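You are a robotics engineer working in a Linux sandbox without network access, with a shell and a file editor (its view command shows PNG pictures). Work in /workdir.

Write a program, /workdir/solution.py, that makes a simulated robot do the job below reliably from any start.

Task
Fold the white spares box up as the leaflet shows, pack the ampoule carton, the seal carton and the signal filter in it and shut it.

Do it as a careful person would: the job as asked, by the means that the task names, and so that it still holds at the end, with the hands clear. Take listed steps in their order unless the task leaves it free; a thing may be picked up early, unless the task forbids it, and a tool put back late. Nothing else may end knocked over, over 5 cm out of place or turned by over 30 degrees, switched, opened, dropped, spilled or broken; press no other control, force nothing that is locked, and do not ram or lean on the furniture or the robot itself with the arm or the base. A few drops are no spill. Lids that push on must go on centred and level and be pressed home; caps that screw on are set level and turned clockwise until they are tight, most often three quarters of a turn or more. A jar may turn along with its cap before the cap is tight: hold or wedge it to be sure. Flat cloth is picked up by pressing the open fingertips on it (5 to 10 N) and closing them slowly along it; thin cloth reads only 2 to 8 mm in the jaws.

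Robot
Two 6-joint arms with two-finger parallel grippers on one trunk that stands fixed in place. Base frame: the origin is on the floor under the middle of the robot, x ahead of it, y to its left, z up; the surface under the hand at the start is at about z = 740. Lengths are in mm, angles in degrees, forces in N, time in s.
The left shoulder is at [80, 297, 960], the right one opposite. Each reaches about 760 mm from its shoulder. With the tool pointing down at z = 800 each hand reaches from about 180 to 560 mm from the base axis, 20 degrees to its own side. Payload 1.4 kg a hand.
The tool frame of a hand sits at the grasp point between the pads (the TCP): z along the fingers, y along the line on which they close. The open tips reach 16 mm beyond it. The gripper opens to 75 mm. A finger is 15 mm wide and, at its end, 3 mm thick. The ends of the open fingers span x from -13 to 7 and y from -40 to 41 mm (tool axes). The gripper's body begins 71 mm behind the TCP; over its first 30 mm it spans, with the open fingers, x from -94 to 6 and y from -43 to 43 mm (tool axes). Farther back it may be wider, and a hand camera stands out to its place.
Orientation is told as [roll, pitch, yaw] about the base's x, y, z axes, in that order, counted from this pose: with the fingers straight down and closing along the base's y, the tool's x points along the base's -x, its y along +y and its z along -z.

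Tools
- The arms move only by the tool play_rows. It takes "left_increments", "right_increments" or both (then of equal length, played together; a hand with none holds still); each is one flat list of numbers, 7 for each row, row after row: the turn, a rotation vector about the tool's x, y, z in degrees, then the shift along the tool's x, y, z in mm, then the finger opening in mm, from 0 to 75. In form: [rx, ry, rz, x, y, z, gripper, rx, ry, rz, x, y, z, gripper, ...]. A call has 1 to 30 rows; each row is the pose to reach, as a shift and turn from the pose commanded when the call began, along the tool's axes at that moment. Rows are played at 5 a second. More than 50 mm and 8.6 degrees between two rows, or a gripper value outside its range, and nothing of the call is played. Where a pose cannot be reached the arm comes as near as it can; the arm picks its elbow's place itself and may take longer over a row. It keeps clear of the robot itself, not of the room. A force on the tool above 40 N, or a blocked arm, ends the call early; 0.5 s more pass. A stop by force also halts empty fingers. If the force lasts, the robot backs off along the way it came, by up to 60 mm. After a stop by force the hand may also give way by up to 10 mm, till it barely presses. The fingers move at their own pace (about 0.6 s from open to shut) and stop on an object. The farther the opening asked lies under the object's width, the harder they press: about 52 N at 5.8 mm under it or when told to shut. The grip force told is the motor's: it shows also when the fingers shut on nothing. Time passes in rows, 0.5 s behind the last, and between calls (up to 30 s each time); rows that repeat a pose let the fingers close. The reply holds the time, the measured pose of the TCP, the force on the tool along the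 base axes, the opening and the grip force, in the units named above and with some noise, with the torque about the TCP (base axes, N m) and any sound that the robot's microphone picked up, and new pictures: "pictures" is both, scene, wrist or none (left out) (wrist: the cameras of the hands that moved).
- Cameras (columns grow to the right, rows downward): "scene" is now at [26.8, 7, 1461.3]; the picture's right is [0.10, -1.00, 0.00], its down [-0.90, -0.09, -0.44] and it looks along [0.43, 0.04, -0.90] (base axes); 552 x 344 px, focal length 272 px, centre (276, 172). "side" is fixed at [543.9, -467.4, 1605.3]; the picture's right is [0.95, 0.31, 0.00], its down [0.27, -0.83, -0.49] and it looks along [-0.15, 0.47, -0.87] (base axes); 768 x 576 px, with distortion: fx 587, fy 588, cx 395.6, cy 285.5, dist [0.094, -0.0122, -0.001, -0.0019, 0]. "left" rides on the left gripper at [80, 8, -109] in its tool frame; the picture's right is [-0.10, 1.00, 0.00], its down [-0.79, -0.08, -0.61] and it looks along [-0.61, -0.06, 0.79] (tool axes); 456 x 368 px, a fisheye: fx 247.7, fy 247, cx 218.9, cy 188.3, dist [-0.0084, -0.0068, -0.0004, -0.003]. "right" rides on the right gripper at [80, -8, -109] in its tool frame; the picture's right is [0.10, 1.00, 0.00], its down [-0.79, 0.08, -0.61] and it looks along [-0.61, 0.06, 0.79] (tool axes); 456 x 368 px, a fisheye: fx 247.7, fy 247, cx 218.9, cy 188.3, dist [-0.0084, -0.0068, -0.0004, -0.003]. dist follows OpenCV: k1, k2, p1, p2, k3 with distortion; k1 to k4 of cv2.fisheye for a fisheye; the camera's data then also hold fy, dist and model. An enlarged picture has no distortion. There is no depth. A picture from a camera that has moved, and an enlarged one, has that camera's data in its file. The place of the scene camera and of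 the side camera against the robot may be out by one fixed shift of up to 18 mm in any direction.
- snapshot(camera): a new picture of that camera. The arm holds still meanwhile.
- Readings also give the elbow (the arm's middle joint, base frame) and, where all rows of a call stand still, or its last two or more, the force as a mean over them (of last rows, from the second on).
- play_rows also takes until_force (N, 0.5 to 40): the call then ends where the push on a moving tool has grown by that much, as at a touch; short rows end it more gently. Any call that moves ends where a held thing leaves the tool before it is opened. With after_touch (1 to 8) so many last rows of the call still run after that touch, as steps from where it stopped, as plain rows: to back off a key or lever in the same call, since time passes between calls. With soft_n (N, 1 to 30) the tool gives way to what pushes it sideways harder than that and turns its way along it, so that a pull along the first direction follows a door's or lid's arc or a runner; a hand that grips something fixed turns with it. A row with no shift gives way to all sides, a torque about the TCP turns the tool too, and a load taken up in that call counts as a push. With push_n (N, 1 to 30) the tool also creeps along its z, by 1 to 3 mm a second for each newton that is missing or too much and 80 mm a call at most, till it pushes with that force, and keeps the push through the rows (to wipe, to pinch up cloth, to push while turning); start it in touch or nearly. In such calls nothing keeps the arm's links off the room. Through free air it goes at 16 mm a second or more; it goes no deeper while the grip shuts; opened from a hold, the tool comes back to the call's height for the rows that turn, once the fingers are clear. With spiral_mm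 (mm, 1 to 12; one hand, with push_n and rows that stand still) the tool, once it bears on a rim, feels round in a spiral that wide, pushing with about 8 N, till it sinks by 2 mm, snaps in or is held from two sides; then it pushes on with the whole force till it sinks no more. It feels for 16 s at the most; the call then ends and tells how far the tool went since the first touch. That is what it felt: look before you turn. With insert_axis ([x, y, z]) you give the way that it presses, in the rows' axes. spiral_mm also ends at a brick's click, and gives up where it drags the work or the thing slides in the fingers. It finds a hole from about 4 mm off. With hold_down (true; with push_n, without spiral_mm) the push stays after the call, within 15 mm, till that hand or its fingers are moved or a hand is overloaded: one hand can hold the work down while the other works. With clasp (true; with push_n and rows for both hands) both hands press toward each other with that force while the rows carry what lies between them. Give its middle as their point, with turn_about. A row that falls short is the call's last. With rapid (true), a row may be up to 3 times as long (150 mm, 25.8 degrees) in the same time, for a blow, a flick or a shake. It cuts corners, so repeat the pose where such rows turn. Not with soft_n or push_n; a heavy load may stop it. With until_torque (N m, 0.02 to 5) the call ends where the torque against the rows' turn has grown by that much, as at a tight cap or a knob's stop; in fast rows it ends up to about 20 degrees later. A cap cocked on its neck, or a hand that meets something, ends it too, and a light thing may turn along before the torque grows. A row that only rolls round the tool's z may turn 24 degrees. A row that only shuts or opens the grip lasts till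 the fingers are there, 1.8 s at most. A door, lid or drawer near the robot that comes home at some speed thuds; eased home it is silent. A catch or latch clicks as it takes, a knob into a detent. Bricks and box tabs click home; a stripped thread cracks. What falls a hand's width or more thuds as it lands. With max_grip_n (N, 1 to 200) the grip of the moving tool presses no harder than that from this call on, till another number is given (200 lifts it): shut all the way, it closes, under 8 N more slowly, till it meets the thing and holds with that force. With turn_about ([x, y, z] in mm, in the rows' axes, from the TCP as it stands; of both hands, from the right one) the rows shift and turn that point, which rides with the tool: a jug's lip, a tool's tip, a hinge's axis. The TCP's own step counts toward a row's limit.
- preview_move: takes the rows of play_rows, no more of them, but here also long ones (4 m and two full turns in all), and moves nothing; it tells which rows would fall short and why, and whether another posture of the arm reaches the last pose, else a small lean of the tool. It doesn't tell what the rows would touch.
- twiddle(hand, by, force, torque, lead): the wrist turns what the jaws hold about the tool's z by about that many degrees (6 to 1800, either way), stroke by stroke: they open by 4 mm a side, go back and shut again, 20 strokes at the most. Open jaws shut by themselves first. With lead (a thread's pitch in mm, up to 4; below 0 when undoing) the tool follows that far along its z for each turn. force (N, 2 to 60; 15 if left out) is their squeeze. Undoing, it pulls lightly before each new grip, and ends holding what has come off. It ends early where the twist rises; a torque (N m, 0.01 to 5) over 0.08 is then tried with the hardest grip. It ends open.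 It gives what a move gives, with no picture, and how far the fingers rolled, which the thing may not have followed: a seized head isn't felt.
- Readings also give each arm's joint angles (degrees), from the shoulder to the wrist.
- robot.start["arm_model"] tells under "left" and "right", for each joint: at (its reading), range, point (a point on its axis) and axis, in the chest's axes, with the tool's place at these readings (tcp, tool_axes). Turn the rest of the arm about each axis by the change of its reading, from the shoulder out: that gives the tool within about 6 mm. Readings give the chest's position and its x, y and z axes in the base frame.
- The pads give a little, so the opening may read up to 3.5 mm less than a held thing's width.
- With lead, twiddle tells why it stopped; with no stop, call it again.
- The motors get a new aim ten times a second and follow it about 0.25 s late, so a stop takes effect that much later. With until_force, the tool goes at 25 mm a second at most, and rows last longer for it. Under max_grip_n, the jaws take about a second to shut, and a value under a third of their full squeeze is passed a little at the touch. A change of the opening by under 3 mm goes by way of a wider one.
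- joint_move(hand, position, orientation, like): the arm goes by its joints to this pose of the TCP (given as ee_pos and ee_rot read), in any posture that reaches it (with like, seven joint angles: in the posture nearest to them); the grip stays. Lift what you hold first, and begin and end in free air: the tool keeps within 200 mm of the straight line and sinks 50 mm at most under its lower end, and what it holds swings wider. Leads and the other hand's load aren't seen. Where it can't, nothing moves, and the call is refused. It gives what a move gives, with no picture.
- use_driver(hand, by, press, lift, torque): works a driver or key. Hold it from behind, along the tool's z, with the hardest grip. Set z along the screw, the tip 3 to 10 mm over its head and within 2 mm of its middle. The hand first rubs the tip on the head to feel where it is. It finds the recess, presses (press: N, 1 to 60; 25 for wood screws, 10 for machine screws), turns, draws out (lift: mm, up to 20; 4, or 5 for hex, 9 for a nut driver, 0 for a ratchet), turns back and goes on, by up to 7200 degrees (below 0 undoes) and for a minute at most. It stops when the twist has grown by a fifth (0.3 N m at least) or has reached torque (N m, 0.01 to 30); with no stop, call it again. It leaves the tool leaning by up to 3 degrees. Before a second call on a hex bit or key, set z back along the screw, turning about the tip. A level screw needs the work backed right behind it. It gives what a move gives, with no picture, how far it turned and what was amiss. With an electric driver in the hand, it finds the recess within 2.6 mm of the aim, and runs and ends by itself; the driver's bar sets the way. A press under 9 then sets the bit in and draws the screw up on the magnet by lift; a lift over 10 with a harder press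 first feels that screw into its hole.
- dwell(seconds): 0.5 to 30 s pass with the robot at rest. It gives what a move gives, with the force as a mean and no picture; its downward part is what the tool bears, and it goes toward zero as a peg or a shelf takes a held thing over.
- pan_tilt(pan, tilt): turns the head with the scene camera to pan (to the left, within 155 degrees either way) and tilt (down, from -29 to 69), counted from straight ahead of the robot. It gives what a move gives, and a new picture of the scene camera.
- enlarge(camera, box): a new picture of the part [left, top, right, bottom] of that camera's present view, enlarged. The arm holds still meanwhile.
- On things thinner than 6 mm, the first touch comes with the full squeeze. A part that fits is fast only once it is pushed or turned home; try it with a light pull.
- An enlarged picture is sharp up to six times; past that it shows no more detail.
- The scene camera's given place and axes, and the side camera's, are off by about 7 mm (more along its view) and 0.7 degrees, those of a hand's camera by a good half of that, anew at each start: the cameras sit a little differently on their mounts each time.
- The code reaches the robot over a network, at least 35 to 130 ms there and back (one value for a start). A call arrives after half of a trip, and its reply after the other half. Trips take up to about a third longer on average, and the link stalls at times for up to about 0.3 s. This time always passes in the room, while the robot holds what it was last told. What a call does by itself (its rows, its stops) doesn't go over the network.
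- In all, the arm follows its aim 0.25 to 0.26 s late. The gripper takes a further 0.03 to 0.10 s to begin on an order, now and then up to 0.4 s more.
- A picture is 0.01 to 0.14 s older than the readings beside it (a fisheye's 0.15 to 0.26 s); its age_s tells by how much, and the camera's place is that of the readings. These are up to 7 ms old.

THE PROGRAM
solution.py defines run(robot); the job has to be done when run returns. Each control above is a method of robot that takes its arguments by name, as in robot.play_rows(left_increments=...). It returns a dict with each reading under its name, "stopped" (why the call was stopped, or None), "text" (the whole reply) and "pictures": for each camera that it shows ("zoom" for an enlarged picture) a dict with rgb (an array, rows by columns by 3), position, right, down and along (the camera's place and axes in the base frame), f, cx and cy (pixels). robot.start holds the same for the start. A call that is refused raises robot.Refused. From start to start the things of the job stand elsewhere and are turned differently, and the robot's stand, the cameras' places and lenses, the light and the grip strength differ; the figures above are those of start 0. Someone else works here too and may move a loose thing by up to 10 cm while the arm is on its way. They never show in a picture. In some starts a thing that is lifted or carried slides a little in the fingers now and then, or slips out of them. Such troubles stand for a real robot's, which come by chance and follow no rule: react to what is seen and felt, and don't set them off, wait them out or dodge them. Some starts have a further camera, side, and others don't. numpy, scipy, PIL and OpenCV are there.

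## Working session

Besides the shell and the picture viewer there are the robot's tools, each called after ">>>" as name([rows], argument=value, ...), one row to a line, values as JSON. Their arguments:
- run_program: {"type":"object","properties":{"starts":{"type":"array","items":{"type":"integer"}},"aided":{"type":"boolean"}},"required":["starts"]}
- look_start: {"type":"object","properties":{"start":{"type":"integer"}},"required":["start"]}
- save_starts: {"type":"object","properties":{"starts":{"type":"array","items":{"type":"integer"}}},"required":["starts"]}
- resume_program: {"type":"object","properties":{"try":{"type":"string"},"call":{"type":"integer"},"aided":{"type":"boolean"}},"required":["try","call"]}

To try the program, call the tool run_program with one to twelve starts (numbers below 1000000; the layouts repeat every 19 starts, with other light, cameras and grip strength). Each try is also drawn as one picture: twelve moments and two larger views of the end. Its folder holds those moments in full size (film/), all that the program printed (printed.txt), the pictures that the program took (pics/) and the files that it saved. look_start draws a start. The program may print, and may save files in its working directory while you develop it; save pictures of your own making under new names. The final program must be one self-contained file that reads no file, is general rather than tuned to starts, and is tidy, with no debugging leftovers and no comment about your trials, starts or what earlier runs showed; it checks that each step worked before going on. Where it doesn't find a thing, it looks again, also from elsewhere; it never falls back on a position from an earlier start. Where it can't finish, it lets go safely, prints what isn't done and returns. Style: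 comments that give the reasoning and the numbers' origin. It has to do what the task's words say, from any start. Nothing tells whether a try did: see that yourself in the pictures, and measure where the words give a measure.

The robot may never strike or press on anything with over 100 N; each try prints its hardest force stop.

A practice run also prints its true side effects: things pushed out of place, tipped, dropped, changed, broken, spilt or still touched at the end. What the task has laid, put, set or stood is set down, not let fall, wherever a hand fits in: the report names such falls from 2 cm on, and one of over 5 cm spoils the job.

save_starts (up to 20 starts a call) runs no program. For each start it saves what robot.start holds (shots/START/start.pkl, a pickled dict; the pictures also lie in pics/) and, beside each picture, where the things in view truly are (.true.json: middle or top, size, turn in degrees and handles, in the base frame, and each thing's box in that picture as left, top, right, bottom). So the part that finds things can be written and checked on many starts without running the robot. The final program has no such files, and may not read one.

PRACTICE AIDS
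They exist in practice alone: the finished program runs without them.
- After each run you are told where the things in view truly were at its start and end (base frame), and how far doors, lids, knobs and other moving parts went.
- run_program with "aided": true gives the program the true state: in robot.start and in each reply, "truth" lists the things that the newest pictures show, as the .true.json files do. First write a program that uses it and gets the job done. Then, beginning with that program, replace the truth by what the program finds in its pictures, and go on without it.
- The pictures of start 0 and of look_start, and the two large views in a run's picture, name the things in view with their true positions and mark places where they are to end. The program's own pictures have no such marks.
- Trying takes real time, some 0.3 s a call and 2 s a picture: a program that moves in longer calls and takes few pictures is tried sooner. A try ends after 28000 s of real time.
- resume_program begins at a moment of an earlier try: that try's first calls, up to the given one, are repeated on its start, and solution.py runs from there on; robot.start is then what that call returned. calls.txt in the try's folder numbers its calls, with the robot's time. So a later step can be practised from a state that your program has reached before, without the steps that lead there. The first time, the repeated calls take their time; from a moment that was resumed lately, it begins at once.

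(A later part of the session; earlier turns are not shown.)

>>> run_program(starts=[58,59,60,61,63,66,67,70,71,74,76,79], aided=true)

```text
start 58: the program ran to its end; ended at 1529 s after 850 calls; force stops 4, the hardest at 40 N; side effects: none; picture: runs/064_start58/film.png
truly, at the start (base frame, mm): white spares box middle [321.0, 76.0, 741.0], turned -28.0 degrees; ampoule carton middle [341.0, -279.0, 750.0], turned 35.0 degrees; white spares box inside top [322.0, 78.0, 743.0], turned -28.0 degrees; seal carton middle [494.0, -210.0, 750.0], turned 174.0 degrees; signal filter middle [476.0, 439.0, 750.0], turned -31.0 degrees; white spares box back wall middle [371.0, 169.0, 741.0], turned to -0.0 degrees (shut 90.0, open 0.0); white spares box right front ear middle [381.0, -78.0, 741.0], turned to -0.0 degrees (shut 90.0, open 0.0); white spares box inner wall middle [246.0, -65.0, 741.0], turned to 0.0 degrees (shut 90.0, open 0.0); white spares box wall top middle [259.0, -41.0, 741.0], turned to -0.0 degrees (shut 90.0, open 0.0); white spares box front wall middle [272.0, -17.0, 741.0], turned to -0.0 degrees (shut 90.0, open 0.0); white spares box lid middle [419.0, 258.0, 741.0], turned to 0.0 degrees (shut 90.0, open 0.0); white spares box left back ear middle [261.0, 228.0, 741.0], turned to 0.0 degrees (shut 90.0, open 0.0); white spares box right back ear middle [482.0, 110.0, 741.0], turned to 0.0 degrees (shut 90.0, open 0.0); white spares box left side middle [211.0, 135.0, 741.0], turned to 0.0 degrees (shut 90.0, open 0.0); white spares box left lid wing middle [319.0, 315.0, 741.0], turned to 0.0 degrees (shut 90.0, open 0.0); white spares box right side middle [432.0, 17.0, 741.0], turned to 0.0 degrees (shut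 90.0, open 0.0)
truly, at the end (base frame, mm): white spares box middle [369.0, -80.0, 741.0], turned 0.0 degrees; ampoule carton middle [392.0, -105.0, 753.0], turned -1.0 degrees; seal carton middle [392.0, -44.0, 753.0], turned -179.0 degrees; signal filter middle [311.0, -80.0, 753.0], turned 90.0 degrees
truly, parts that move: white spares box back wall turns from 90 (shut) to 0 (open) degrees: -0 at the start, -3 to 91.3 on the way, 87.5 at the end; white spares box right front ear turns from 90 (shut) to 0 (open) degrees: -0 at the start, -36 to 157 on the way, 89.6 at the end; white spares box inner wall turns from 90 (shut) to 0 (open) degrees: 0 at the start, -0.1 to 108.8 on the way, 98.1 at the end; white spares box wall top turns from 90 (shut) to 0 (open) degrees: -0 at the start, -0.3 to 97.9 on the way, 80.9 at the end; white spares box front wall turns from 90 (shut) to 0 (open) degrees: -0 at the start, -2.8 to 90.6 on the way, 89.5 at the end; white spares box lid turns from 90 (shut) to 0 (open) degrees: 0 at the start, -0.3 to 93.4 on the way, 93.4 at the end; white spares box left back ear turns from 90 (shut) to 0 (open) degrees: 0 at the start, -27.4 to 157.4 on the way, 89.7 at the end; white spares box right back ear turns from 90 (shut) to 0 (open) degrees: 0 at the start, -36.5 to 157.5 on the way, 89.6 at the end

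start 59: the program ran to its end; ended at 1019 s after 571 calls; force stops 5, the hardest at 40 N; side effects: none; picture: runs/064_start59/film.png
truly, at the start (base frame, mm): white spares box middle [283.0, 9.0, 741.0], turned -16.0 degrees; ampoule carton middle [266.0, -285.0, 750.0], turned -22.0 degrees; white spares box inside top [284.0, 11.0, 743.0], turned -16.0 degrees; seal carton middle [488.0, -267.0, 750.0], turned 60.0 degrees; signal filter middle [237.0, 529.0, 750.0], turned -36.0 degrees; white spares box right front ear middle [374.0, -128.0, 741.0], turned to -0.0 degrees (shut 90.0, open 0.0); white spares box inner wall middle [239.0, -144.0, 741.0], turned to -0.0 degrees (shut 90.0, open 0.0); white spares box wall top middle [247.0, -119.0, 741.0], turned to -0.0 degrees (shut 90.0, open 0.0); white spares box back wall middle [312.0, 111.0, 741.0], turned to -0.0 degrees (shut 90.0, open 0.0); white spares box front wall middle [254.0, -92.0, 741.0], turned to -0.0 degrees (shut 90.0, open 0.0); white spares box lid middle [340.0, 208.0, 741.0], turned to 0.0 degrees (shut 90.0, open 0.0); white spares box right side middle [404.0, -25.0, 741.0], turned to 0.0 degrees (shut 90.0, open 0.0); white spares box left back ear middle [191.0, 145.0, 741.0], turned to 0.0 degrees (shut 90.0, open 0.0); white spares box left lid wing middle [229.0, 242.0, 741.0], turned to 0.0 degrees (shut 90.0, open 0.0); white spares box right back ear middle [433.0, 76.0, 741.0], turned to 0.0 degrees (shut 90.0, open 0.0); white spares box right lid wing middle [451.0, 179.0, 741.0], turned to 0.0 degrees (shut 90.0, open 0.0)
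truly, at the end (base frame, mm): white spares box middle [384.0, -105.0, 741.0], turned 16.0 degrees; ampoule carton middle [281.0, -375.0, 750.0], turned -89.0 degrees; white spares box inside top [383.0, -104.0, 743.0], turned 16.0 degrees; seal carton middle [361.0, -380.0, 750.0], turned -91.0 degrees; signal filter middle [333.0, -481.0, 750.0], turned 0.0 degrees
truly, parts that move: white spares box right front ear turns from 90 (shut) to 0 (open) degrees: -0 at the start, -32.9 to 0.9 on the way, -2.2 at the end; white spares box inner wall turns from 90 (shut) to 0 (open) degrees: -0 at the start, -0 to -0 on the way, -0 at the end; white spares box wall top turns from 90 (shut) to 0 (open) degrees: -0 at the start, -0.1 to -0 on the way, -0.1 at the end; white spares box back wall turns from 90 (shut) to 0 (open) degrees: -0 at the start, -0.4 to 0.2 on the way, 0 at the end; white spares box front wall turns from 90 (shut) to 0 (open) degrees: -0 at the start, -0 to 0.8 on the way, 0.1 at the end; white spares box lid turns from 90 (shut) to 0 (open) degrees: 0 at the start, -0.2 to 0.2 on the way, -0 at the end; white spares box right side turns from 90 (shut) to 0 (open) degrees: 0 at the start, 0 to 149.5 on the way, 88.8 at the end; white spares box left back ear turns from 90 (shut) to 0 (open) degrees: 0 at the start, 0 to 0.4 on the way, 0.3 at the end
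FAILED raise_sides Trouble('the box could not be brought within reach')

start 60: the program ran to its end; ended at 1495 s after 886 calls; force stops 3, the hardest at 40 N; side effects: none; picture: runs/064_start60/film.png
truly, at the start (base frame, mm): white spares box middle [276.0, 56.0, 741.0], turned 0.0 degrees; ampoule carton middle [282.0, -290.0, 750.0], turned 163.0 degrees; white spares box inside top [276.0, 58.0, 743.0], turned 0.0 degrees; seal carton middle [265.0, -193.0, 750.0], turned -138.0 degrees; signal filter middle [325.0, 508.0, 750.0], turned 18.0 degrees; white spares box lid middle [277.0, 262.0, 741.0], turned to 0.0 degrees (shut 90.0, open 0.0); white spares box inner wall middle [275.0, -104.0, 741.0], turned to -0.0 degrees (shut 90.0, open 0.0); white spares box back wall middle [276.0, 162.0, 741.0], turned to -0.0 degrees (shut 90.0, open 0.0); white spares box wall top middle [275.0, -77.0, 741.0], turned to -0.0 degrees (shut 90.0, open 0.0); white spares box right lid wing middle [392.0, 265.0, 741.0], turned to 0.0 degrees (shut 90.0, open 0.0); white spares box front wall middle [275.0, -50.0, 741.0], turned to -0.0 degrees (shut 90.0, open 0.0); white spares box right back ear middle [402.0, 161.0, 741.0], turned to 0.0 degrees (shut 90.0, open 0.0); white spares box lid flap middle [277.0, 359.0, 741.0], turned to 0.0 degrees (shut 90.0, open 0.0); white spares box left front ear middle [150.0, -51.0, 741.0], turned to -0.0 degrees (shut 90.0, open 0.0); white spares box left lid wing middle [162.0, 266.0, 741.0], turned to 0.0 degrees (shut 90.0, open 0.0); white spares box right front ear middle [401.0, -52.0, 741.0], turned to -0.0 degrees (shut 90.0, open 0.0)
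truly, at the end (base frame, mm): white spares box middle [368.0, -86.0, 741.0], turned 0.0 degrees; ampoule carton middle [391.0, -110.0, 753.0], turned -179.0 degrees; white spares box inside top [368.0, -84.0, 743.0], turned 0.0 degrees; seal carton middle [390.0, -50.0, 753.0], turned 180.0 degrees; signal filter middle [441.0, -386.0, 750.0], turned -89.0 degrees
truly, parts that move: white spares box lid turns from 90 (shut) to 0 (open) degrees: 0 at the start, -0.3 to 30.7 on the way, 19.6 at the end; white spares box inner wall turns from 90 (shut) to 0 (open) degrees: -0 at the start, -0.1 to 107 on the way, 99.8 at the end; white spares box back wall turns from 90 (shut) to 0 (open) degrees: -0 at the start, -2.7 to 90.5 on the way, 44.5 at the end; white spares box wall top turns from 90 (shut) to 0 (open) degrees: -0 at the start, -0 to 94.4 on the way, 79.2 at the end; white spares box right lid wing turns from 90 (shut) to 0 (open) degrees: 0 at the start, 0 to 167.2 on the way, 89.1 at the end; white spares box front wall turns from 90 (shut) to 0 (open) degrees: -0 at the start, -7.9 to 91.7 on the way, 89.5 at the end; white spares box right back ear turns from 90 (shut) to 0 (open) degrees: 0 at the start, -5.4 to 157.4 on the way, 87.4 at the end; white spares box lid flap turns from 90 (shut) to 0 (open) degrees: 0 at the start, 0 to 112.5 on the way, 58.1 at the end
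FAILED pack Trouble('the signal filter was not found')

start 61: the program ran to its end; ended at 190 s after 123 calls; force stops 0; side effects: none; picture: runs/064_start61/film.png
truly, at the start (base frame, mm): white spares box middle [382.0, -148.0, 741.0], turned -15.0 degrees; ampoule carton middle [566.0, -363.0, 750.0], turned 128.0 degrees; white spares box inside top [383.0, -146.0, 743.0], turned -15.0 degrees; seal carton middle [407.0, -439.0, 750.0], turned 127.0 degrees; signal filter middle [346.0, 401.0, 750.0], turned -88.0 degrees; white spares box left back ear middle [289.0, -13.0, 741.0], turned to 0.0 degrees (shut 90.0, open 0.0); white spares box left lid wing middle [326.0, 85.0, 741.0], turned to 0.0 degrees (shut 90.0, open 0.0); white spares box left side middle [261.0, -114.0, 741.0], turned to 0.0 degrees (shut 90.0, open 0.0); white spares box lid middle [437.0, 51.0, 741.0], turned to 0.0 degrees (shut 90.0, open 0.0); white spares box back wall middle [410.0, -46.0, 741.0], turned to -0.0 degrees (shut 90.0, open 0.0); white spares box lid flap middle [462.0, 144.0, 741.0], turned to 0.0 degrees (shut 90.0, open 0.0); white spares box left front ear middle [233.0, -218.0, 741.0], turned to -0.0 degrees (shut 90.0, open 0.0); white spares box right lid wing middle [549.0, 24.0, 741.0], turned to 0.0 degrees (shut 90.0, open 0.0); white spares box right back ear middle [531.0, -80.0, 741.0], turned to 0.0 degrees (shut 90.0, open 0.0); white spares box front wall middle [354.0, -250.0, 741.0], turned to -0.0 degrees (shut 90.0, open 0.0); white spares box inner wall middle [340.0, -302.0, 741.0], turned to 0.0 degrees (shut 90.0, open 0.0)
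truly, at the end (base frame, mm): white spares box middle [382.0, -148.0, 741.0], turned -15.0 degrees; ampoule carton middle [615.0, -417.0, 750.0], turned 129.0 degrees; white spares box inside top [383.0, -146.0, 743.0], turned -15.0 degrees; seal carton middle [407.0, -439.0, 750.0], turned 127.0 degrees; signal filter middle [346.0, 401.0, 750.0], turned -88.0 degrees
truly, parts that move: white spares box left back ear turns from 90 (shut) to 0 (open) degrees: 0 at the start, 0 to 0 on the way, 0 at the end; white spares box left lid wing turns from 90 (shut) to 0 (open) degrees: 0 at the start, 0 to 0 on the way, 0 at the end; white spares box left side turns from 90 (shut) to 0 (open) degrees: 0 at the start, 0 to 0 on the way, 0 at the end; white spares box lid turns from 90 (shut) to 0 (open) degrees: 0 at the start, 0 to 0 on the way, 0 at the end; white spares box back wall turns from 90 (shut) to 0 (open) degrees: -0 at the start, -0 to -0 on the way, -0 at the end; white spares box lid flap turns from 90 (shut) to 0 (open) degrees: 0 at the start, 0 to 0 on the way, 0 at the end; white spares box left front ear turns from 90 (shut) to 0 (open) degrees: -0 at the start, -0 to -0 on the way, -0 at the end; white spares box right lid wing turns from 90 (shut) to 0 (open) degrees: 0 at the start, 0 to 0 on the way, 0 at the end
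FAILED prepare Trouble('the right hand was stopped on its way')

start 63: the program ran to its end; ended at 1424 s after 790 calls; force stops 0; side effects: none; picture: runs/064_start63/film.png
truly, at the start (base frame, mm): white spares box middle [373.0, -38.0, 741.0], turned -3.0 degrees; ampoule carton middle [610.0, -187.0, 750.0], turned -157.0 degrees; white spares box inside top [373.0, -37.0, 743.0], turned -3.0 degrees; seal carton middle [504.0, -355.0, 750.0], turned 163.0 degrees; signal filter middle [425.0, 374.0, 750.0], turned 31.0 degrees; white spares box wall top middle [367.0, -171.0, 741.0], turned to -0.0 degrees (shut 90.0, open 0.0); white spares box front wall middle [369.0, -144.0, 741.0], turned to -0.0 degrees (shut 90.0, open 0.0); white spares box inner wall middle [366.0, -198.0, 741.0], turned to -0.0 degrees (shut 90.0, open 0.0); white spares box left front ear middle [243.0, -140.0, 741.0], turned to -0.0 degrees (shut 90.0, open 0.0); white spares box left back ear middle [253.0, 73.0, 741.0], turned to 0.0 degrees (shut 90.0, open 0.0); white spares box right front ear middle [494.0, -151.0, 741.0], turned to -0.0 degrees (shut 90.0, open 0.0); white spares box left side middle [248.0, -33.0, 741.0], turned to 0.0 degrees (shut 90.0, open 0.0); white spares box back wall middle [378.0, 67.0, 741.0], turned to -0.0 degrees (shut 90.0, open 0.0); white spares box left lid wing middle [267.0, 176.0, 741.0], turned to 0.0 degrees (shut 90.0, open 0.0); white spares box right side middle [499.0, -44.0, 741.0], turned to 0.0 degrees (shut 90.0, open 0.0); white spares box lid middle [383.0, 168.0, 741.0], turned to 0.0 degrees (shut 90.0, open 0.0)
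truly, at the end (base frame, mm): white spares box middle [365.0, -86.0, 741.0], turned -3.0 degrees; ampoule carton middle [386.0, -114.0, 753.0], turned 177.0 degrees; white spares box inside top [365.0, -85.0, 743.0], turned -3.0 degrees; seal carton middle [390.0, -52.0, 753.0], turned 177.0 degrees; signal filter middle [307.0, -84.0, 753.0], turned 87.0 degrees
truly, parts that move: white spares box wall top turns from 90 (shut) to 0 (open) degrees: -0 at the start, -0.2 to 98.5 on the way, 80.8 at the end; white spares box front wall turns from 90 (shut) to 0 (open) degrees: -0 at the start, -5.8 to 90.9 on the way, 89.5 at the end; white spares box inner wall turns from 90 (shut) to 0 (open) degrees: -0 at the start, -0 to 111.4 on the way, 98.2 at the end; white spares box left front ear turns from 90 (shut) to 0 (open) degrees: -0 at the start, -12.2 to 157.7 on the way, 89.6 at the end; white spares box left back ear turns from 90 (shut) to 0 (open) degrees: 0 at the start, -12.5 to 158.2 on the way, 89.5 at the end; white spares box right front ear turns from 90 (shut) to 0 (open) degrees: -0 at the start, -18.9 to 157.1 on the way, 89.6 at the end; white spares box left side turns from 90 (shut) to 0 (open) degrees: 0 at the start, 0 to 141.9 on the way, 89.5 at the end; white spares box back wall turns from 90 (shut) to 0 (open) degrees: -0 at the start, -3.1 to 91.3 on the way, 87.5 at the end

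start 66: the program ran to its end; ended at 1695 s after 921 calls; force stops 1, the hardest at 40 N; side effects: none; picture: runs/064_start66/film.png
truly, at the start (base frame, mm): white spares box middle [421.0, -63.0, 741.0], turned -18.0 degrees; ampoule carton middle [474.0, -328.0, 750.0], turned -164.0 degrees; white spares box inside top [422.0, -61.0, 743.0], turned -18.0 degrees; seal carton middle [460.0, -421.0, 750.0], turned 178.0 degrees; signal filter middle [467.0, 362.0, 750.0], turned 145.0 degrees; white spares box left front ear middle [269.0, -127.0, 741.0], turned to -0.0 degrees (shut 90.0, open 0.0); white spares box wall top middle [381.0, -190.0, 741.0], turned to -0.0 degrees (shut 90.0, open 0.0); white spares box inner wall middle [373.0, -215.0, 741.0], turned to -0.0 degrees (shut 90.0, open 0.0); white spares box front wall middle [389.0, -164.0, 741.0], turned to -0.0 degrees (shut 90.0, open 0.0); white spares box left side middle [301.0, -25.0, 741.0], turned to 0.0 degrees (shut 90.0, open 0.0); white spares box lid flap middle [513.0, 225.0, 741.0], turned to 0.0 degrees (shut 90.0, open 0.0); white spares box right front ear middle [508.0, -203.0, 741.0], turned to -0.0 degrees (shut 90.0, open 0.0); white spares box left lid wing middle [375.0, 172.0, 741.0], turned to 0.0 degrees (shut 90.0, open 0.0); white spares box left back ear middle [334.0, 75.0, 741.0], turned to 0.0 degrees (shut 90.0, open 0.0); white spares box right side middle [541.0, -101.0, 741.0], turned to 0.0 degrees (shut 90.0, open 0.0); white spares box back wall middle [453.0, 38.0, 741.0], turned to -0.0 degrees (shut 90.0, open 0.0)
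truly, at the end (base frame, mm): white spares box middle [372.0, -45.0, 741.0], turned -1.0 degrees; ampoule carton middle [395.0, -71.0, 753.0], turned 179.0 degrees; white spares box inside top [372.0, -43.0, 743.0], turned -1.0 degrees; seal carton middle [395.0, -7.0, 753.0], turned 179.0 degrees; signal filter middle [313.0, -46.0, 753.0], turned -91.0 degrees
truly, parts that move: white spares box left front ear turns from 90 (shut) to 0 (open) degrees: -0 at the start, -24.6 to 157.9 on the way, 89.6 at the end; white spares box wall top turns from 90 (shut) to 0 (open) degrees: -0 at the start, -0.2 to 97.9 on the way, 81.4 at the end; white spares box inner wall turns from 90 (shut) to 0 (open) degrees: -0 at the start, -0 to 109.4 on the way, 97.6 at the end; white spares box front wall turns from 90 (shut) to 0 (open) degrees: -0 at the start, -3.1 to 90.7 on the way, 89.5 at the end; white spares box left side turns from 90 (shut) to 0 (open) degrees: 0 at the start, 0 to 146.7 on the way, 89.5 at the end; white spares box lid flap turns from 90 (shut) to 0 (open) degrees: 0 at the start, 0 to 123.8 on the way, 85.7 at the end; white spares box right front ear turns from 90 (shut) to 0 (open) degrees: -0 at the start, -17.6 to 157.1 on the way, 89.6 at the end; white spares box left lid wing turns from 90 (shut) to 0 (open) degrees: 0 at the start, 0 to 167.2 on the way, 93.3 at the end

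start 67: the program ran to its end; ended at 1344 s after 769 calls; force stops 2, the hardest at 40 N; side effects: none; picture: runs/064_start67/film.png
truly, at the start (base frame, mm): white spares box middle [428.0, -128.0, 741.0], turned -12.0 degrees; ampoule carton middle [343.0, -416.0, 750.0], turned -41.0 degrees; white spares box inside top [428.0, -127.0, 743.0], turned -12.0 degrees; seal carton middle [646.0, -366.0, 750.0], turned -137.0 degrees; signal filter middle [450.0, 271.0, 750.0], turned -106.0 degrees; white spares box left back ear middle [326.0, 0.0, 741.0], turned to 0.0 degrees (shut 90.0, open 0.0); white spares box inner wall middle [396.0, -285.0, 741.0], turned to -0.0 degrees (shut 90.0, open 0.0); white spares box wall top middle [401.0, -259.0, 741.0], turned to -0.0 degrees (shut 90.0, open 0.0); white spares box left side middle [305.0, -103.0, 741.0], turned to 0.0 degrees (shut 90.0, open 0.0); white spares box front wall middle [407.0, -232.0, 741.0], turned to -0.0 degrees (shut 90.0, open 0.0); white spares box left lid wing middle [357.0, 100.0, 741.0], turned to 0.0 degrees (shut 90.0, open 0.0); white spares box left front ear middle [283.0, -208.0, 741.0], turned to -0.0 degrees (shut 90.0, open 0.0); white spares box back wall middle [449.0, -25.0, 741.0], turned to -0.0 degrees (shut 90.0, open 0.0); white spares box right front ear middle [529.0, -259.0, 741.0], turned to -0.0 degrees (shut 90.0, open 0.0); white spares box lid middle [469.0, 74.0, 741.0], turned to 0.0 degrees (shut 90.0, open 0.0); white spares box lid flap middle [489.0, 168.0, 741.0], turned to 0.0 degrees (shut 90.0, open 0.0)
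truly, at the end (base frame, mm): white spares box middle [387.0, -67.0, 741.0], turned -1.0 degrees; ampoule carton middle [405.0, -92.0, 753.0], turned -1.0 degrees; white spares box inside top [387.0, -65.0, 743.0], turned -1.0 degrees; seal carton middle [412.0, -32.0, 753.0], turned -180.0 degrees; signal filter middle [330.0, -64.0, 753.0], turned 89.0 degrees
truly, parts that move: white spares box left back ear turns from 90 (shut) to 0 (open) degrees: 0 at the start, -28.9 to 158.7 on the way, 89.8 at the end; white spares box inner wall turns from 90 (shut) to 0 (open) degrees: -0 at the start, -0 to 112.7 on the way, 98.8 at the end; white spares box wall top turns from 90 (shut) to 0 (open) degrees: -0 at the start, -0.3 to 98.3 on the way, 80.3 at the end; white spares box left side turns from 90 (shut) to 0 (open) degrees: 0 at the start, 0 to 148.4 on the way, 89.6 at the end; white spares box front wall turns from 90 (shut) to 0 (open) degrees: -0 at the start, -5.2 to 90.6 on the way, 89.5 at the end; white spares box left lid wing turns from 90 (shut) to 0 (open) degrees: 0 at the start, 0 to 168.6 on the way, 93.8 at the end; white spares box left front ear turns from 90 (shut) to 0 (open) degrees: -0 at the start, -28.4 to 157.9 on the way, 89.6 at the end; white spares box back wall turns from 90 (shut) to 0 (open) degrees: -0 at the start, -3.5 to 91.3 on the way, 87.6 at the end

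start 70: the program ran to its end; ended at 1461 s after 794 calls; force stops 1, the hardest at 40 N; side effects: none; picture: runs/064_start70/film.png
truly, at the start (base frame, mm): white spares box middle [441.0, 20.0, 741.0], turned 15.0 degrees; ampoule carton middle [335.0, -294.0, 750.0], turned -99.0 degrees; white spares box inside top [441.0, 22.0, 743.0], turned 15.0 degrees; seal carton middle [606.0, -199.0, 750.0], turned -99.0 degrees; signal filter middle [473.0, 407.0, 750.0], turned 112.0 degrees; white spares box lid middle [388.0, 219.0, 741.0], turned to 0.0 degrees (shut 90.0, open 0.0); white spares box left lid wing middle [276.0, 192.0, 741.0], turned to 0.0 degrees (shut 90.0, open 0.0); white spares box back wall middle [414.0, 122.0, 741.0], turned to -0.0 degrees (shut 90.0, open 0.0); white spares box left back ear middle [293.0, 89.0, 741.0], turned to 0.0 degrees (shut 90.0, open 0.0); white spares box lid flap middle [363.0, 312.0, 741.0], turned to 0.0 degrees (shut 90.0, open 0.0); white spares box right lid wing middle [499.0, 252.0, 741.0], turned to 0.0 degrees (shut 90.0, open 0.0); white spares box left front ear middle [348.0, -116.0, 741.0], turned to -0.0 degrees (shut 90.0, open 0.0); white spares box right back ear middle [535.0, 154.0, 741.0], turned to 0.0 degrees (shut 90.0, open 0.0); white spares box left side middle [320.0, -12.0, 741.0], turned to 0.0 degrees (shut 90.0, open 0.0); white spares box wall top middle [476.0, -108.0, 741.0], turned to -0.0 degrees (shut 90.0, open 0.0); white spares box front wall middle [469.0, -82.0, 741.0], turned to -0.0 degrees (shut 90.0, open 0.0)
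truly, at the end (base frame, mm): white spares box middle [333.0, -60.0, 741.0], turned -1.0 degrees; ampoule carton middle [355.0, -89.0, 753.0], turned -1.0 degrees; white spares box inside top [333.0, -58.0, 743.0], turned -1.0 degrees; seal carton middle [356.0, -27.0, 753.0], turned -1.0 degrees; signal filter middle [275.0, -64.0, 753.0], turned -90.0 degrees
truly, parts that move: white spares box lid turns from 90 (shut) to 0 (open) degrees: 0 at the start, -0.3 to 94.4 on the way, 94.4 at the end; white spares box left lid wing turns from 90 (shut) to 0 (open) degrees: 0 at the start, 0 to 168.6 on the way, 90.2 at the end; white spares box back wall turns from 90 (shut) to 0 (open) degrees: -0 at the start, -2.8 to 91.3 on the way, 87.5 at the end; white spares box left back ear turns from 90 (shut) to 0 (open) degrees: 0 at the start, -28.3 to 157.9 on the way, 89.6 at the end; white spares box lid flap turns from 90 (shut) to 0 (open) degrees: 0 at the start, 0 to 124.8 on the way, 85.4 at the end; white spares box right lid wing turns from 90 (shut) to 0 (open) degrees: 0 at the start, 0 to 168.5 on the way, 93.5 at the end; white spares box left front ear turns from 90 (shut) to 0 (open) degrees: -0 at the start, -27.9 to 158.3 on the way, 89.6 at the end; white spares box right back ear turns from 90 (shut) to 0 (open) degrees: 0 at the start, -30.9 to 157.7 on the way, 89.4 at the end

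start 71: the program ran to its end; ended at 1589 s after 861 calls; force stops 1, the hardest at 40 N; side effects: none; picture: runs/064_start71/film.png
truly, at the start (base frame, mm): white spares box middle [310.0, -78.0, 741.0], turned -12.0 degrees; ampoule carton middle [328.0, -365.0, 750.0], turned -149.0 degrees; white spares box inside top [310.0, -76.0, 743.0], turned -12.0 degrees; seal carton middle [600.0, -236.0, 750.0], turned 61.0 degrees; signal filter middle [390.0, 363.0, 750.0], turned -77.0 degrees; white spares box wall top middle [283.0, -208.0, 741.0], turned to -0.0 degrees (shut 90.0, open 0.0); white spares box left back ear middle [209.0, 50.0, 741.0], turned to 0.0 degrees (shut 90.0, open 0.0); white spares box inner wall middle [278.0, -235.0, 741.0], turned to -0.0 degrees (shut 90.0, open 0.0); white spares box front wall middle [289.0, -182.0, 741.0], turned to -0.0 degrees (shut 90.0, open 0.0); white spares box back wall middle [331.0, 25.0, 741.0], turned to -0.0 degrees (shut 90.0, open 0.0); white spares box right front ear middle [411.0, -209.0, 741.0], turned to -0.0 degrees (shut 90.0, open 0.0); white spares box left lid wing middle [239.0, 150.0, 741.0], turned to 0.0 degrees (shut 90.0, open 0.0); white spares box lid middle [352.0, 124.0, 741.0], turned to 0.0 degrees (shut 90.0, open 0.0); white spares box left side middle [187.0, -53.0, 741.0], turned to 0.0 degrees (shut 90.0, open 0.0); white spares box right side middle [433.0, -104.0, 741.0], turned to 0.0 degrees (shut 90.0, open 0.0); white spares box left front ear middle [165.0, -158.0, 741.0], turned to -0.0 degrees (shut 90.0, open 0.0)
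truly, at the end (base frame, mm): white spares box middle [451.0, -77.0, 741.0], turned -7.0 degrees; ampoule carton middle [469.0, -106.0, 753.0], turned 173.0 degrees; white spares box inside top [452.0, -75.0, 743.0], turned -7.0 degrees; seal carton middle [476.0, -47.0, 753.0], turned -8.0 degrees; signal filter middle [394.0, -71.0, 753.0], turned 83.0 degrees
truly, parts that move: white spares box wall top turns from 90 (shut) to 0 (open) degrees: -0 at the start, -0.3 to 98.4 on the way, 81.4 at the end; white spares box left back ear turns from 90 (shut) to 0 (open) degrees: 0 at the start, -28.4 to 158.1 on the way, 91.5 at the end; white spares box inner wall turns from 90 (shut) to 0 (open) degrees: -0 at the start, -0 to 108.2 on the way, 97.6 at the end; white spares box front wall turns from 90 (shut) to 0 (open) degrees: -0 at the start, -5.5 to 90.7 on the way, 89.5 at the end; white spares box back wall turns from 90 (shut) to 0 (open) degrees: -0 at the start, -1.6 to 91.3 on the way, 87.7 at the end; white spares box right front ear turns from 90 (shut) to 0 (open) degrees: -0 at the start, -26.3 to 157.5 on the way, 89.6 at the end; white spares box left lid wing turns from 90 (shut) to 0 (open) degrees: 0 at the start, 0 to 169.5 on the way, 94 at the end; white spares box lid turns from 90 (shut) to 0 (open) degrees: 0 at the start, -0.3 to 94 on the way, 94 at the end

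start 74: the program ran to its end; ended at 1538 s after 846 calls; force stops 0; side effects: none; picture: runs/064_start74/film.png
truly, at the start (base frame, mm): white spares box middle [435.0, 0.0, 741.0], turned 29.0 degrees; ampoule carton middle [316.0, -247.0, 750.0], turned 4.0 degrees; white spares box inside top [434.0, 2.0, 743.0], turned 29.0 degrees; seal carton middle [496.0, -255.0, 750.0], turned 134.0 degrees; signal filter middle [554.0, 396.0, 750.0], turned -78.0 degrees; white spares box back wall middle [384.0, 93.0, 741.0], turned to -0.0 degrees (shut 90.0, open 0.0); white spares box lid middle [336.0, 181.0, 741.0], turned to 0.0 degrees (shut 90.0, open 0.0); white spares box left back ear middle [274.0, 32.0, 741.0], turned to 0.0 degrees (shut 90.0, open 0.0); white spares box left lid wing middle [233.0, 128.0, 741.0], turned to 0.0 degrees (shut 90.0, open 0.0); white spares box left front ear middle [377.0, -154.0, 741.0], turned to -0.0 degrees (shut 90.0, open 0.0); white spares box left side middle [325.0, -60.0, 741.0], turned to 0.0 degrees (shut 90.0, open 0.0); white spares box lid flap middle [289.0, 265.0, 741.0], turned to 0.0 degrees (shut 90.0, open 0.0); white spares box right lid wing middle [435.0, 239.0, 741.0], turned to 0.0 degrees (shut 90.0, open 0.0); white spares box right back ear middle [494.0, 153.0, 741.0], turned to 0.0 degrees (shut 90.0, open 0.0); white spares box front wall middle [486.0, -92.0, 741.0], turned to -0.0 degrees (shut 90.0, open 0.0); white spares box right side middle [545.0, 61.0, 741.0], turned to 0.0 degrees (shut 90.0, open 0.0)
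truly, at the end (base frame, mm): white spares box middle [375.0, -78.0, 741.0], turned -1.0 degrees; ampoule carton middle [398.0, -103.0, 753.0], turned -1.0 degrees; white spares box inside top [375.0, -76.0, 743.0], turned -1.0 degrees; seal carton middle [400.0, -41.0, 753.0], turned -180.0 degrees; signal filter middle [317.0, -77.0, 753.0], turned 89.0 degrees
truly, parts that move: white spares box back wall turns from 90 (shut) to 0 (open) degrees: -0 at the start, -0.9 to 91.1 on the way, 87.6 at the end; white spares box lid turns from 90 (shut) to 0 (open) degrees: 0 at the start, -0.3 to 94.9 on the way, 94.9 at the end; white spares box left back ear turns from 90 (shut) to 0 (open) degrees: 0 at the start, -24.2 to 158.4 on the way, 89.4 at the end; white spares box left lid wing turns from 90 (shut) to 0 (open) degrees: 0 at the start, 0 to 167 on the way, 92.1 at the end; white spares box left front ear turns from 90 (shut) to 0 (open) degrees: -0 at the start, -23.8 to 157.4 on the way, 89.6 at the end; white spares box left side turns from 90 (shut) to 0 (open) degrees: 0 at the start, 0 to 146.4 on the way, 89.7 at the end; white spares box lid flap turns from 90 (shut) to 0 (open) degrees: 0 at the start, 0 to 125.4 on the way, 84.8 at the end; white spares box right lid wing turns from 90 (shut) to 0 (open) degrees: 0 at the start, 0 to 169.4 on the way, 93.5 at the end

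start 76: the program ran to its end; ended at 1494 s after 851 calls; force stops 0; side effects: none; picture: runs/064_start76/film.png
truly, at the start (base frame, mm): white spares box middle [404.0, 127.0, 741.0], turned -171.0 degrees; ampoule carton middle [305.0, -240.0, 750.0], turned 169.0 degrees; white spares box inside top [404.0, 125.0, 743.0], turned -171.0 degrees; seal carton middle [448.0, -326.0, 750.0], turned 103.0 degrees; signal filter middle [331.0, 407.0, 750.0], turned -118.0 degrees; white spares box right lid wing middle [320.0, -97.0, 741.0], turned to 0.0 degrees (shut 90.0, open 0.0); white spares box front wall middle [388.0, 231.0, 741.0], turned to -0.0 degrees (shut 90.0, open 0.0); white spares box wall top middle [384.0, 259.0, 741.0], turned to -0.0 degrees (shut 90.0, open 0.0); white spares box right back ear middle [295.0, 4.0, 741.0], turned to 0.0 degrees (shut 90.0, open 0.0); white spares box right front ear middle [264.0, 214.0, 741.0], turned to -0.0 degrees (shut 90.0, open 0.0); white spares box lid middle [434.0, -77.0, 741.0], turned to 0.0 degrees (shut 90.0, open 0.0); white spares box inner wall middle [380.0, 285.0, 741.0], turned to 0.0 degrees (shut 90.0, open 0.0); white spares box right side middle [279.0, 108.0, 741.0], turned to 0.0 degrees (shut 90.0, open 0.0); white spares box back wall middle [419.0, 22.0, 741.0], turned to -0.0 degrees (shut 90.0, open 0.0); white spares box lid flap middle [448.0, -172.0, 741.0], turned to 0.0 degrees (shut 90.0, open 0.0); white spares box left front ear middle [512.0, 252.0, 741.0], turned to -0.0 degrees (shut 90.0, open 0.0)
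truly, at the end (base frame, mm): white spares box middle [367.0, 74.0, 741.0], turned -179.0 degrees; ampoule carton middle [389.0, 44.0, 753.0], turned -179.0 degrees; white spares box inside top [367.0, 72.0, 743.0], turned -179.0 degrees; seal carton middle [389.0, 105.0, 753.0], turned -180.0 degrees
truly, parts that move: white spares box right lid wing turns from 90 (shut) to 0 (open) degrees: 0 at the start, 0 to 168.6 on the way, 89 at the end; white spares box front wall turns from 90 (shut) to 0 (open) degrees: -0 at the start, -5.3 to 90.6 on the way, 89.5 at the end; white spares box wall top turns from 90 (shut) to 0 (open) degrees: -0 at the start, -0.3 to 98.4 on the way, 80.2 at the end; white spares box right back ear turns from 90 (shut) to 0 (open) degrees: 0 at the start, -27.9 to 158.5 on the way, 94.6 at the end; white spares box right front ear turns from 90 (shut) to 0 (open) degrees: -0 at the start, -27.8 to 157.4 on the way, 89.6 at the end; white spares box lid turns from 90 (shut) to 0 (open) degrees: 0 at the start, -0.3 to 93.1 on the way, 93.1 at the end; white spares box inner wall turns from 90 (shut) to 0 (open) degrees: 0 at the start, 0 to 108.2 on the way, 98.8 at the end; white spares box right side turns from 90 (shut) to 0 (open) degrees: 0 at the start, 0 to 148.1 on the way, 89.5 at the end

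start 79: the program ran to its end; ended at 1507 s after 838 calls; force stops 1, the hardest at 40 N; side effects: none; picture: runs/064_start79/film.png
truly, at the start (base frame, mm): white spares box middle [276.0, 56.0, 741.0], turned 0.0 degrees; ampoule carton middle [282.0, -290.0, 750.0], turned 163.0 degrees; white spares box inside top [276.0, 58.0, 743.0], turned 0.0 degrees; seal carton middle [265.0, -193.0, 750.0], turned -138.0 degrees; signal filter middle [325.0, 508.0, 750.0], turned 18.0 degrees; white spares box wall top middle [275.0, -77.0, 741.0], turned to -0.0 degrees (shut 90.0, open 0.0); white spares box front wall middle [275.0, -50.0, 741.0], turned to -0.0 degrees (shut 90.0, open 0.0); white spares box inner wall middle [275.0, -104.0, 741.0], turned to -0.0 degrees (shut 90.0, open 0.0); white spares box left front ear middle [150.0, -51.0, 741.0], turned to -0.0 degrees (shut 90.0, open 0.0); white spares box back wall middle [276.0, 162.0, 741.0], turned to -0.0 degrees (shut 90.0, open 0.0); white spares box right front ear middle [401.0, -52.0, 741.0], turned to -0.0 degrees (shut 90.0, open 0.0); white spares box lid middle [277.0, 262.0, 741.0], turned to 0.0 degrees (shut 90.0, open 0.0); white spares box right back ear middle [402.0, 161.0, 741.0], turned to 0.0 degrees (shut 90.0, open 0.0); white spares box left side middle [150.0, 57.0, 741.0], turned to 0.0 degrees (shut 90.0, open 0.0); white spares box right side middle [402.0, 56.0, 741.0], turned to 0.0 degrees (shut 90.0, open 0.0); white spares box left back ear middle [151.0, 162.0, 741.0], turned to 0.0 degrees (shut 90.0, open 0.0)
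truly, at the end (base frame, mm): white spares box middle [364.0, -79.0, 741.0], turned -1.0 degrees; ampoule carton middle [384.0, -105.0, 753.0], turned 178.0 degrees; white spares box inside top [364.0, -78.0, 743.0], turned -1.0 degrees; seal carton middle [387.0, -43.0, 753.0], turned 179.0 degrees; signal filter middle [307.0, -80.0, 753.0], turned 89.0 degrees
truly, parts that move: white spares box wall top turns from 90 (shut) to 0 (open) degrees: -0 at the start, -0.3 to 97.8 on the way, 80.2 at the end; white spares box front wall turns from 90 (shut) to 0 (open) degrees: -0 at the start, -7.7 to 90.7 on the way, 89.5 at the end; white spares box inner wall turns from 90 (shut) to 0 (open) degrees: -0 at the start, -0 to 107.5 on the way, 98.8 at the end; white spares box left front ear turns from 90 (shut) to 0 (open) degrees: -0 at the start, -21.4 to 157.3 on the way, 89.6 at the end; white spares box back wall turns from 90 (shut) to 0 (open) degrees: -0 at the start, -2.5 to 91.3 on the way, 87.5 at the end; white spares box right front ear turns from 90 (shut) to 0 (open) degrees: -0 at the start, -27.6 to 157.3 on the way, 89.6 at the end; white spares box lid turns from 90 (shut) to 0 (open) degrees: 0 at the start, -0.2 to 94.2 on the way, 94.2 at the end; white spares box right back ear turns from 90 (shut) to 0 (open) degrees: 0 at the start, -27.6 to 157.5 on the way, 89.4 at the end
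```

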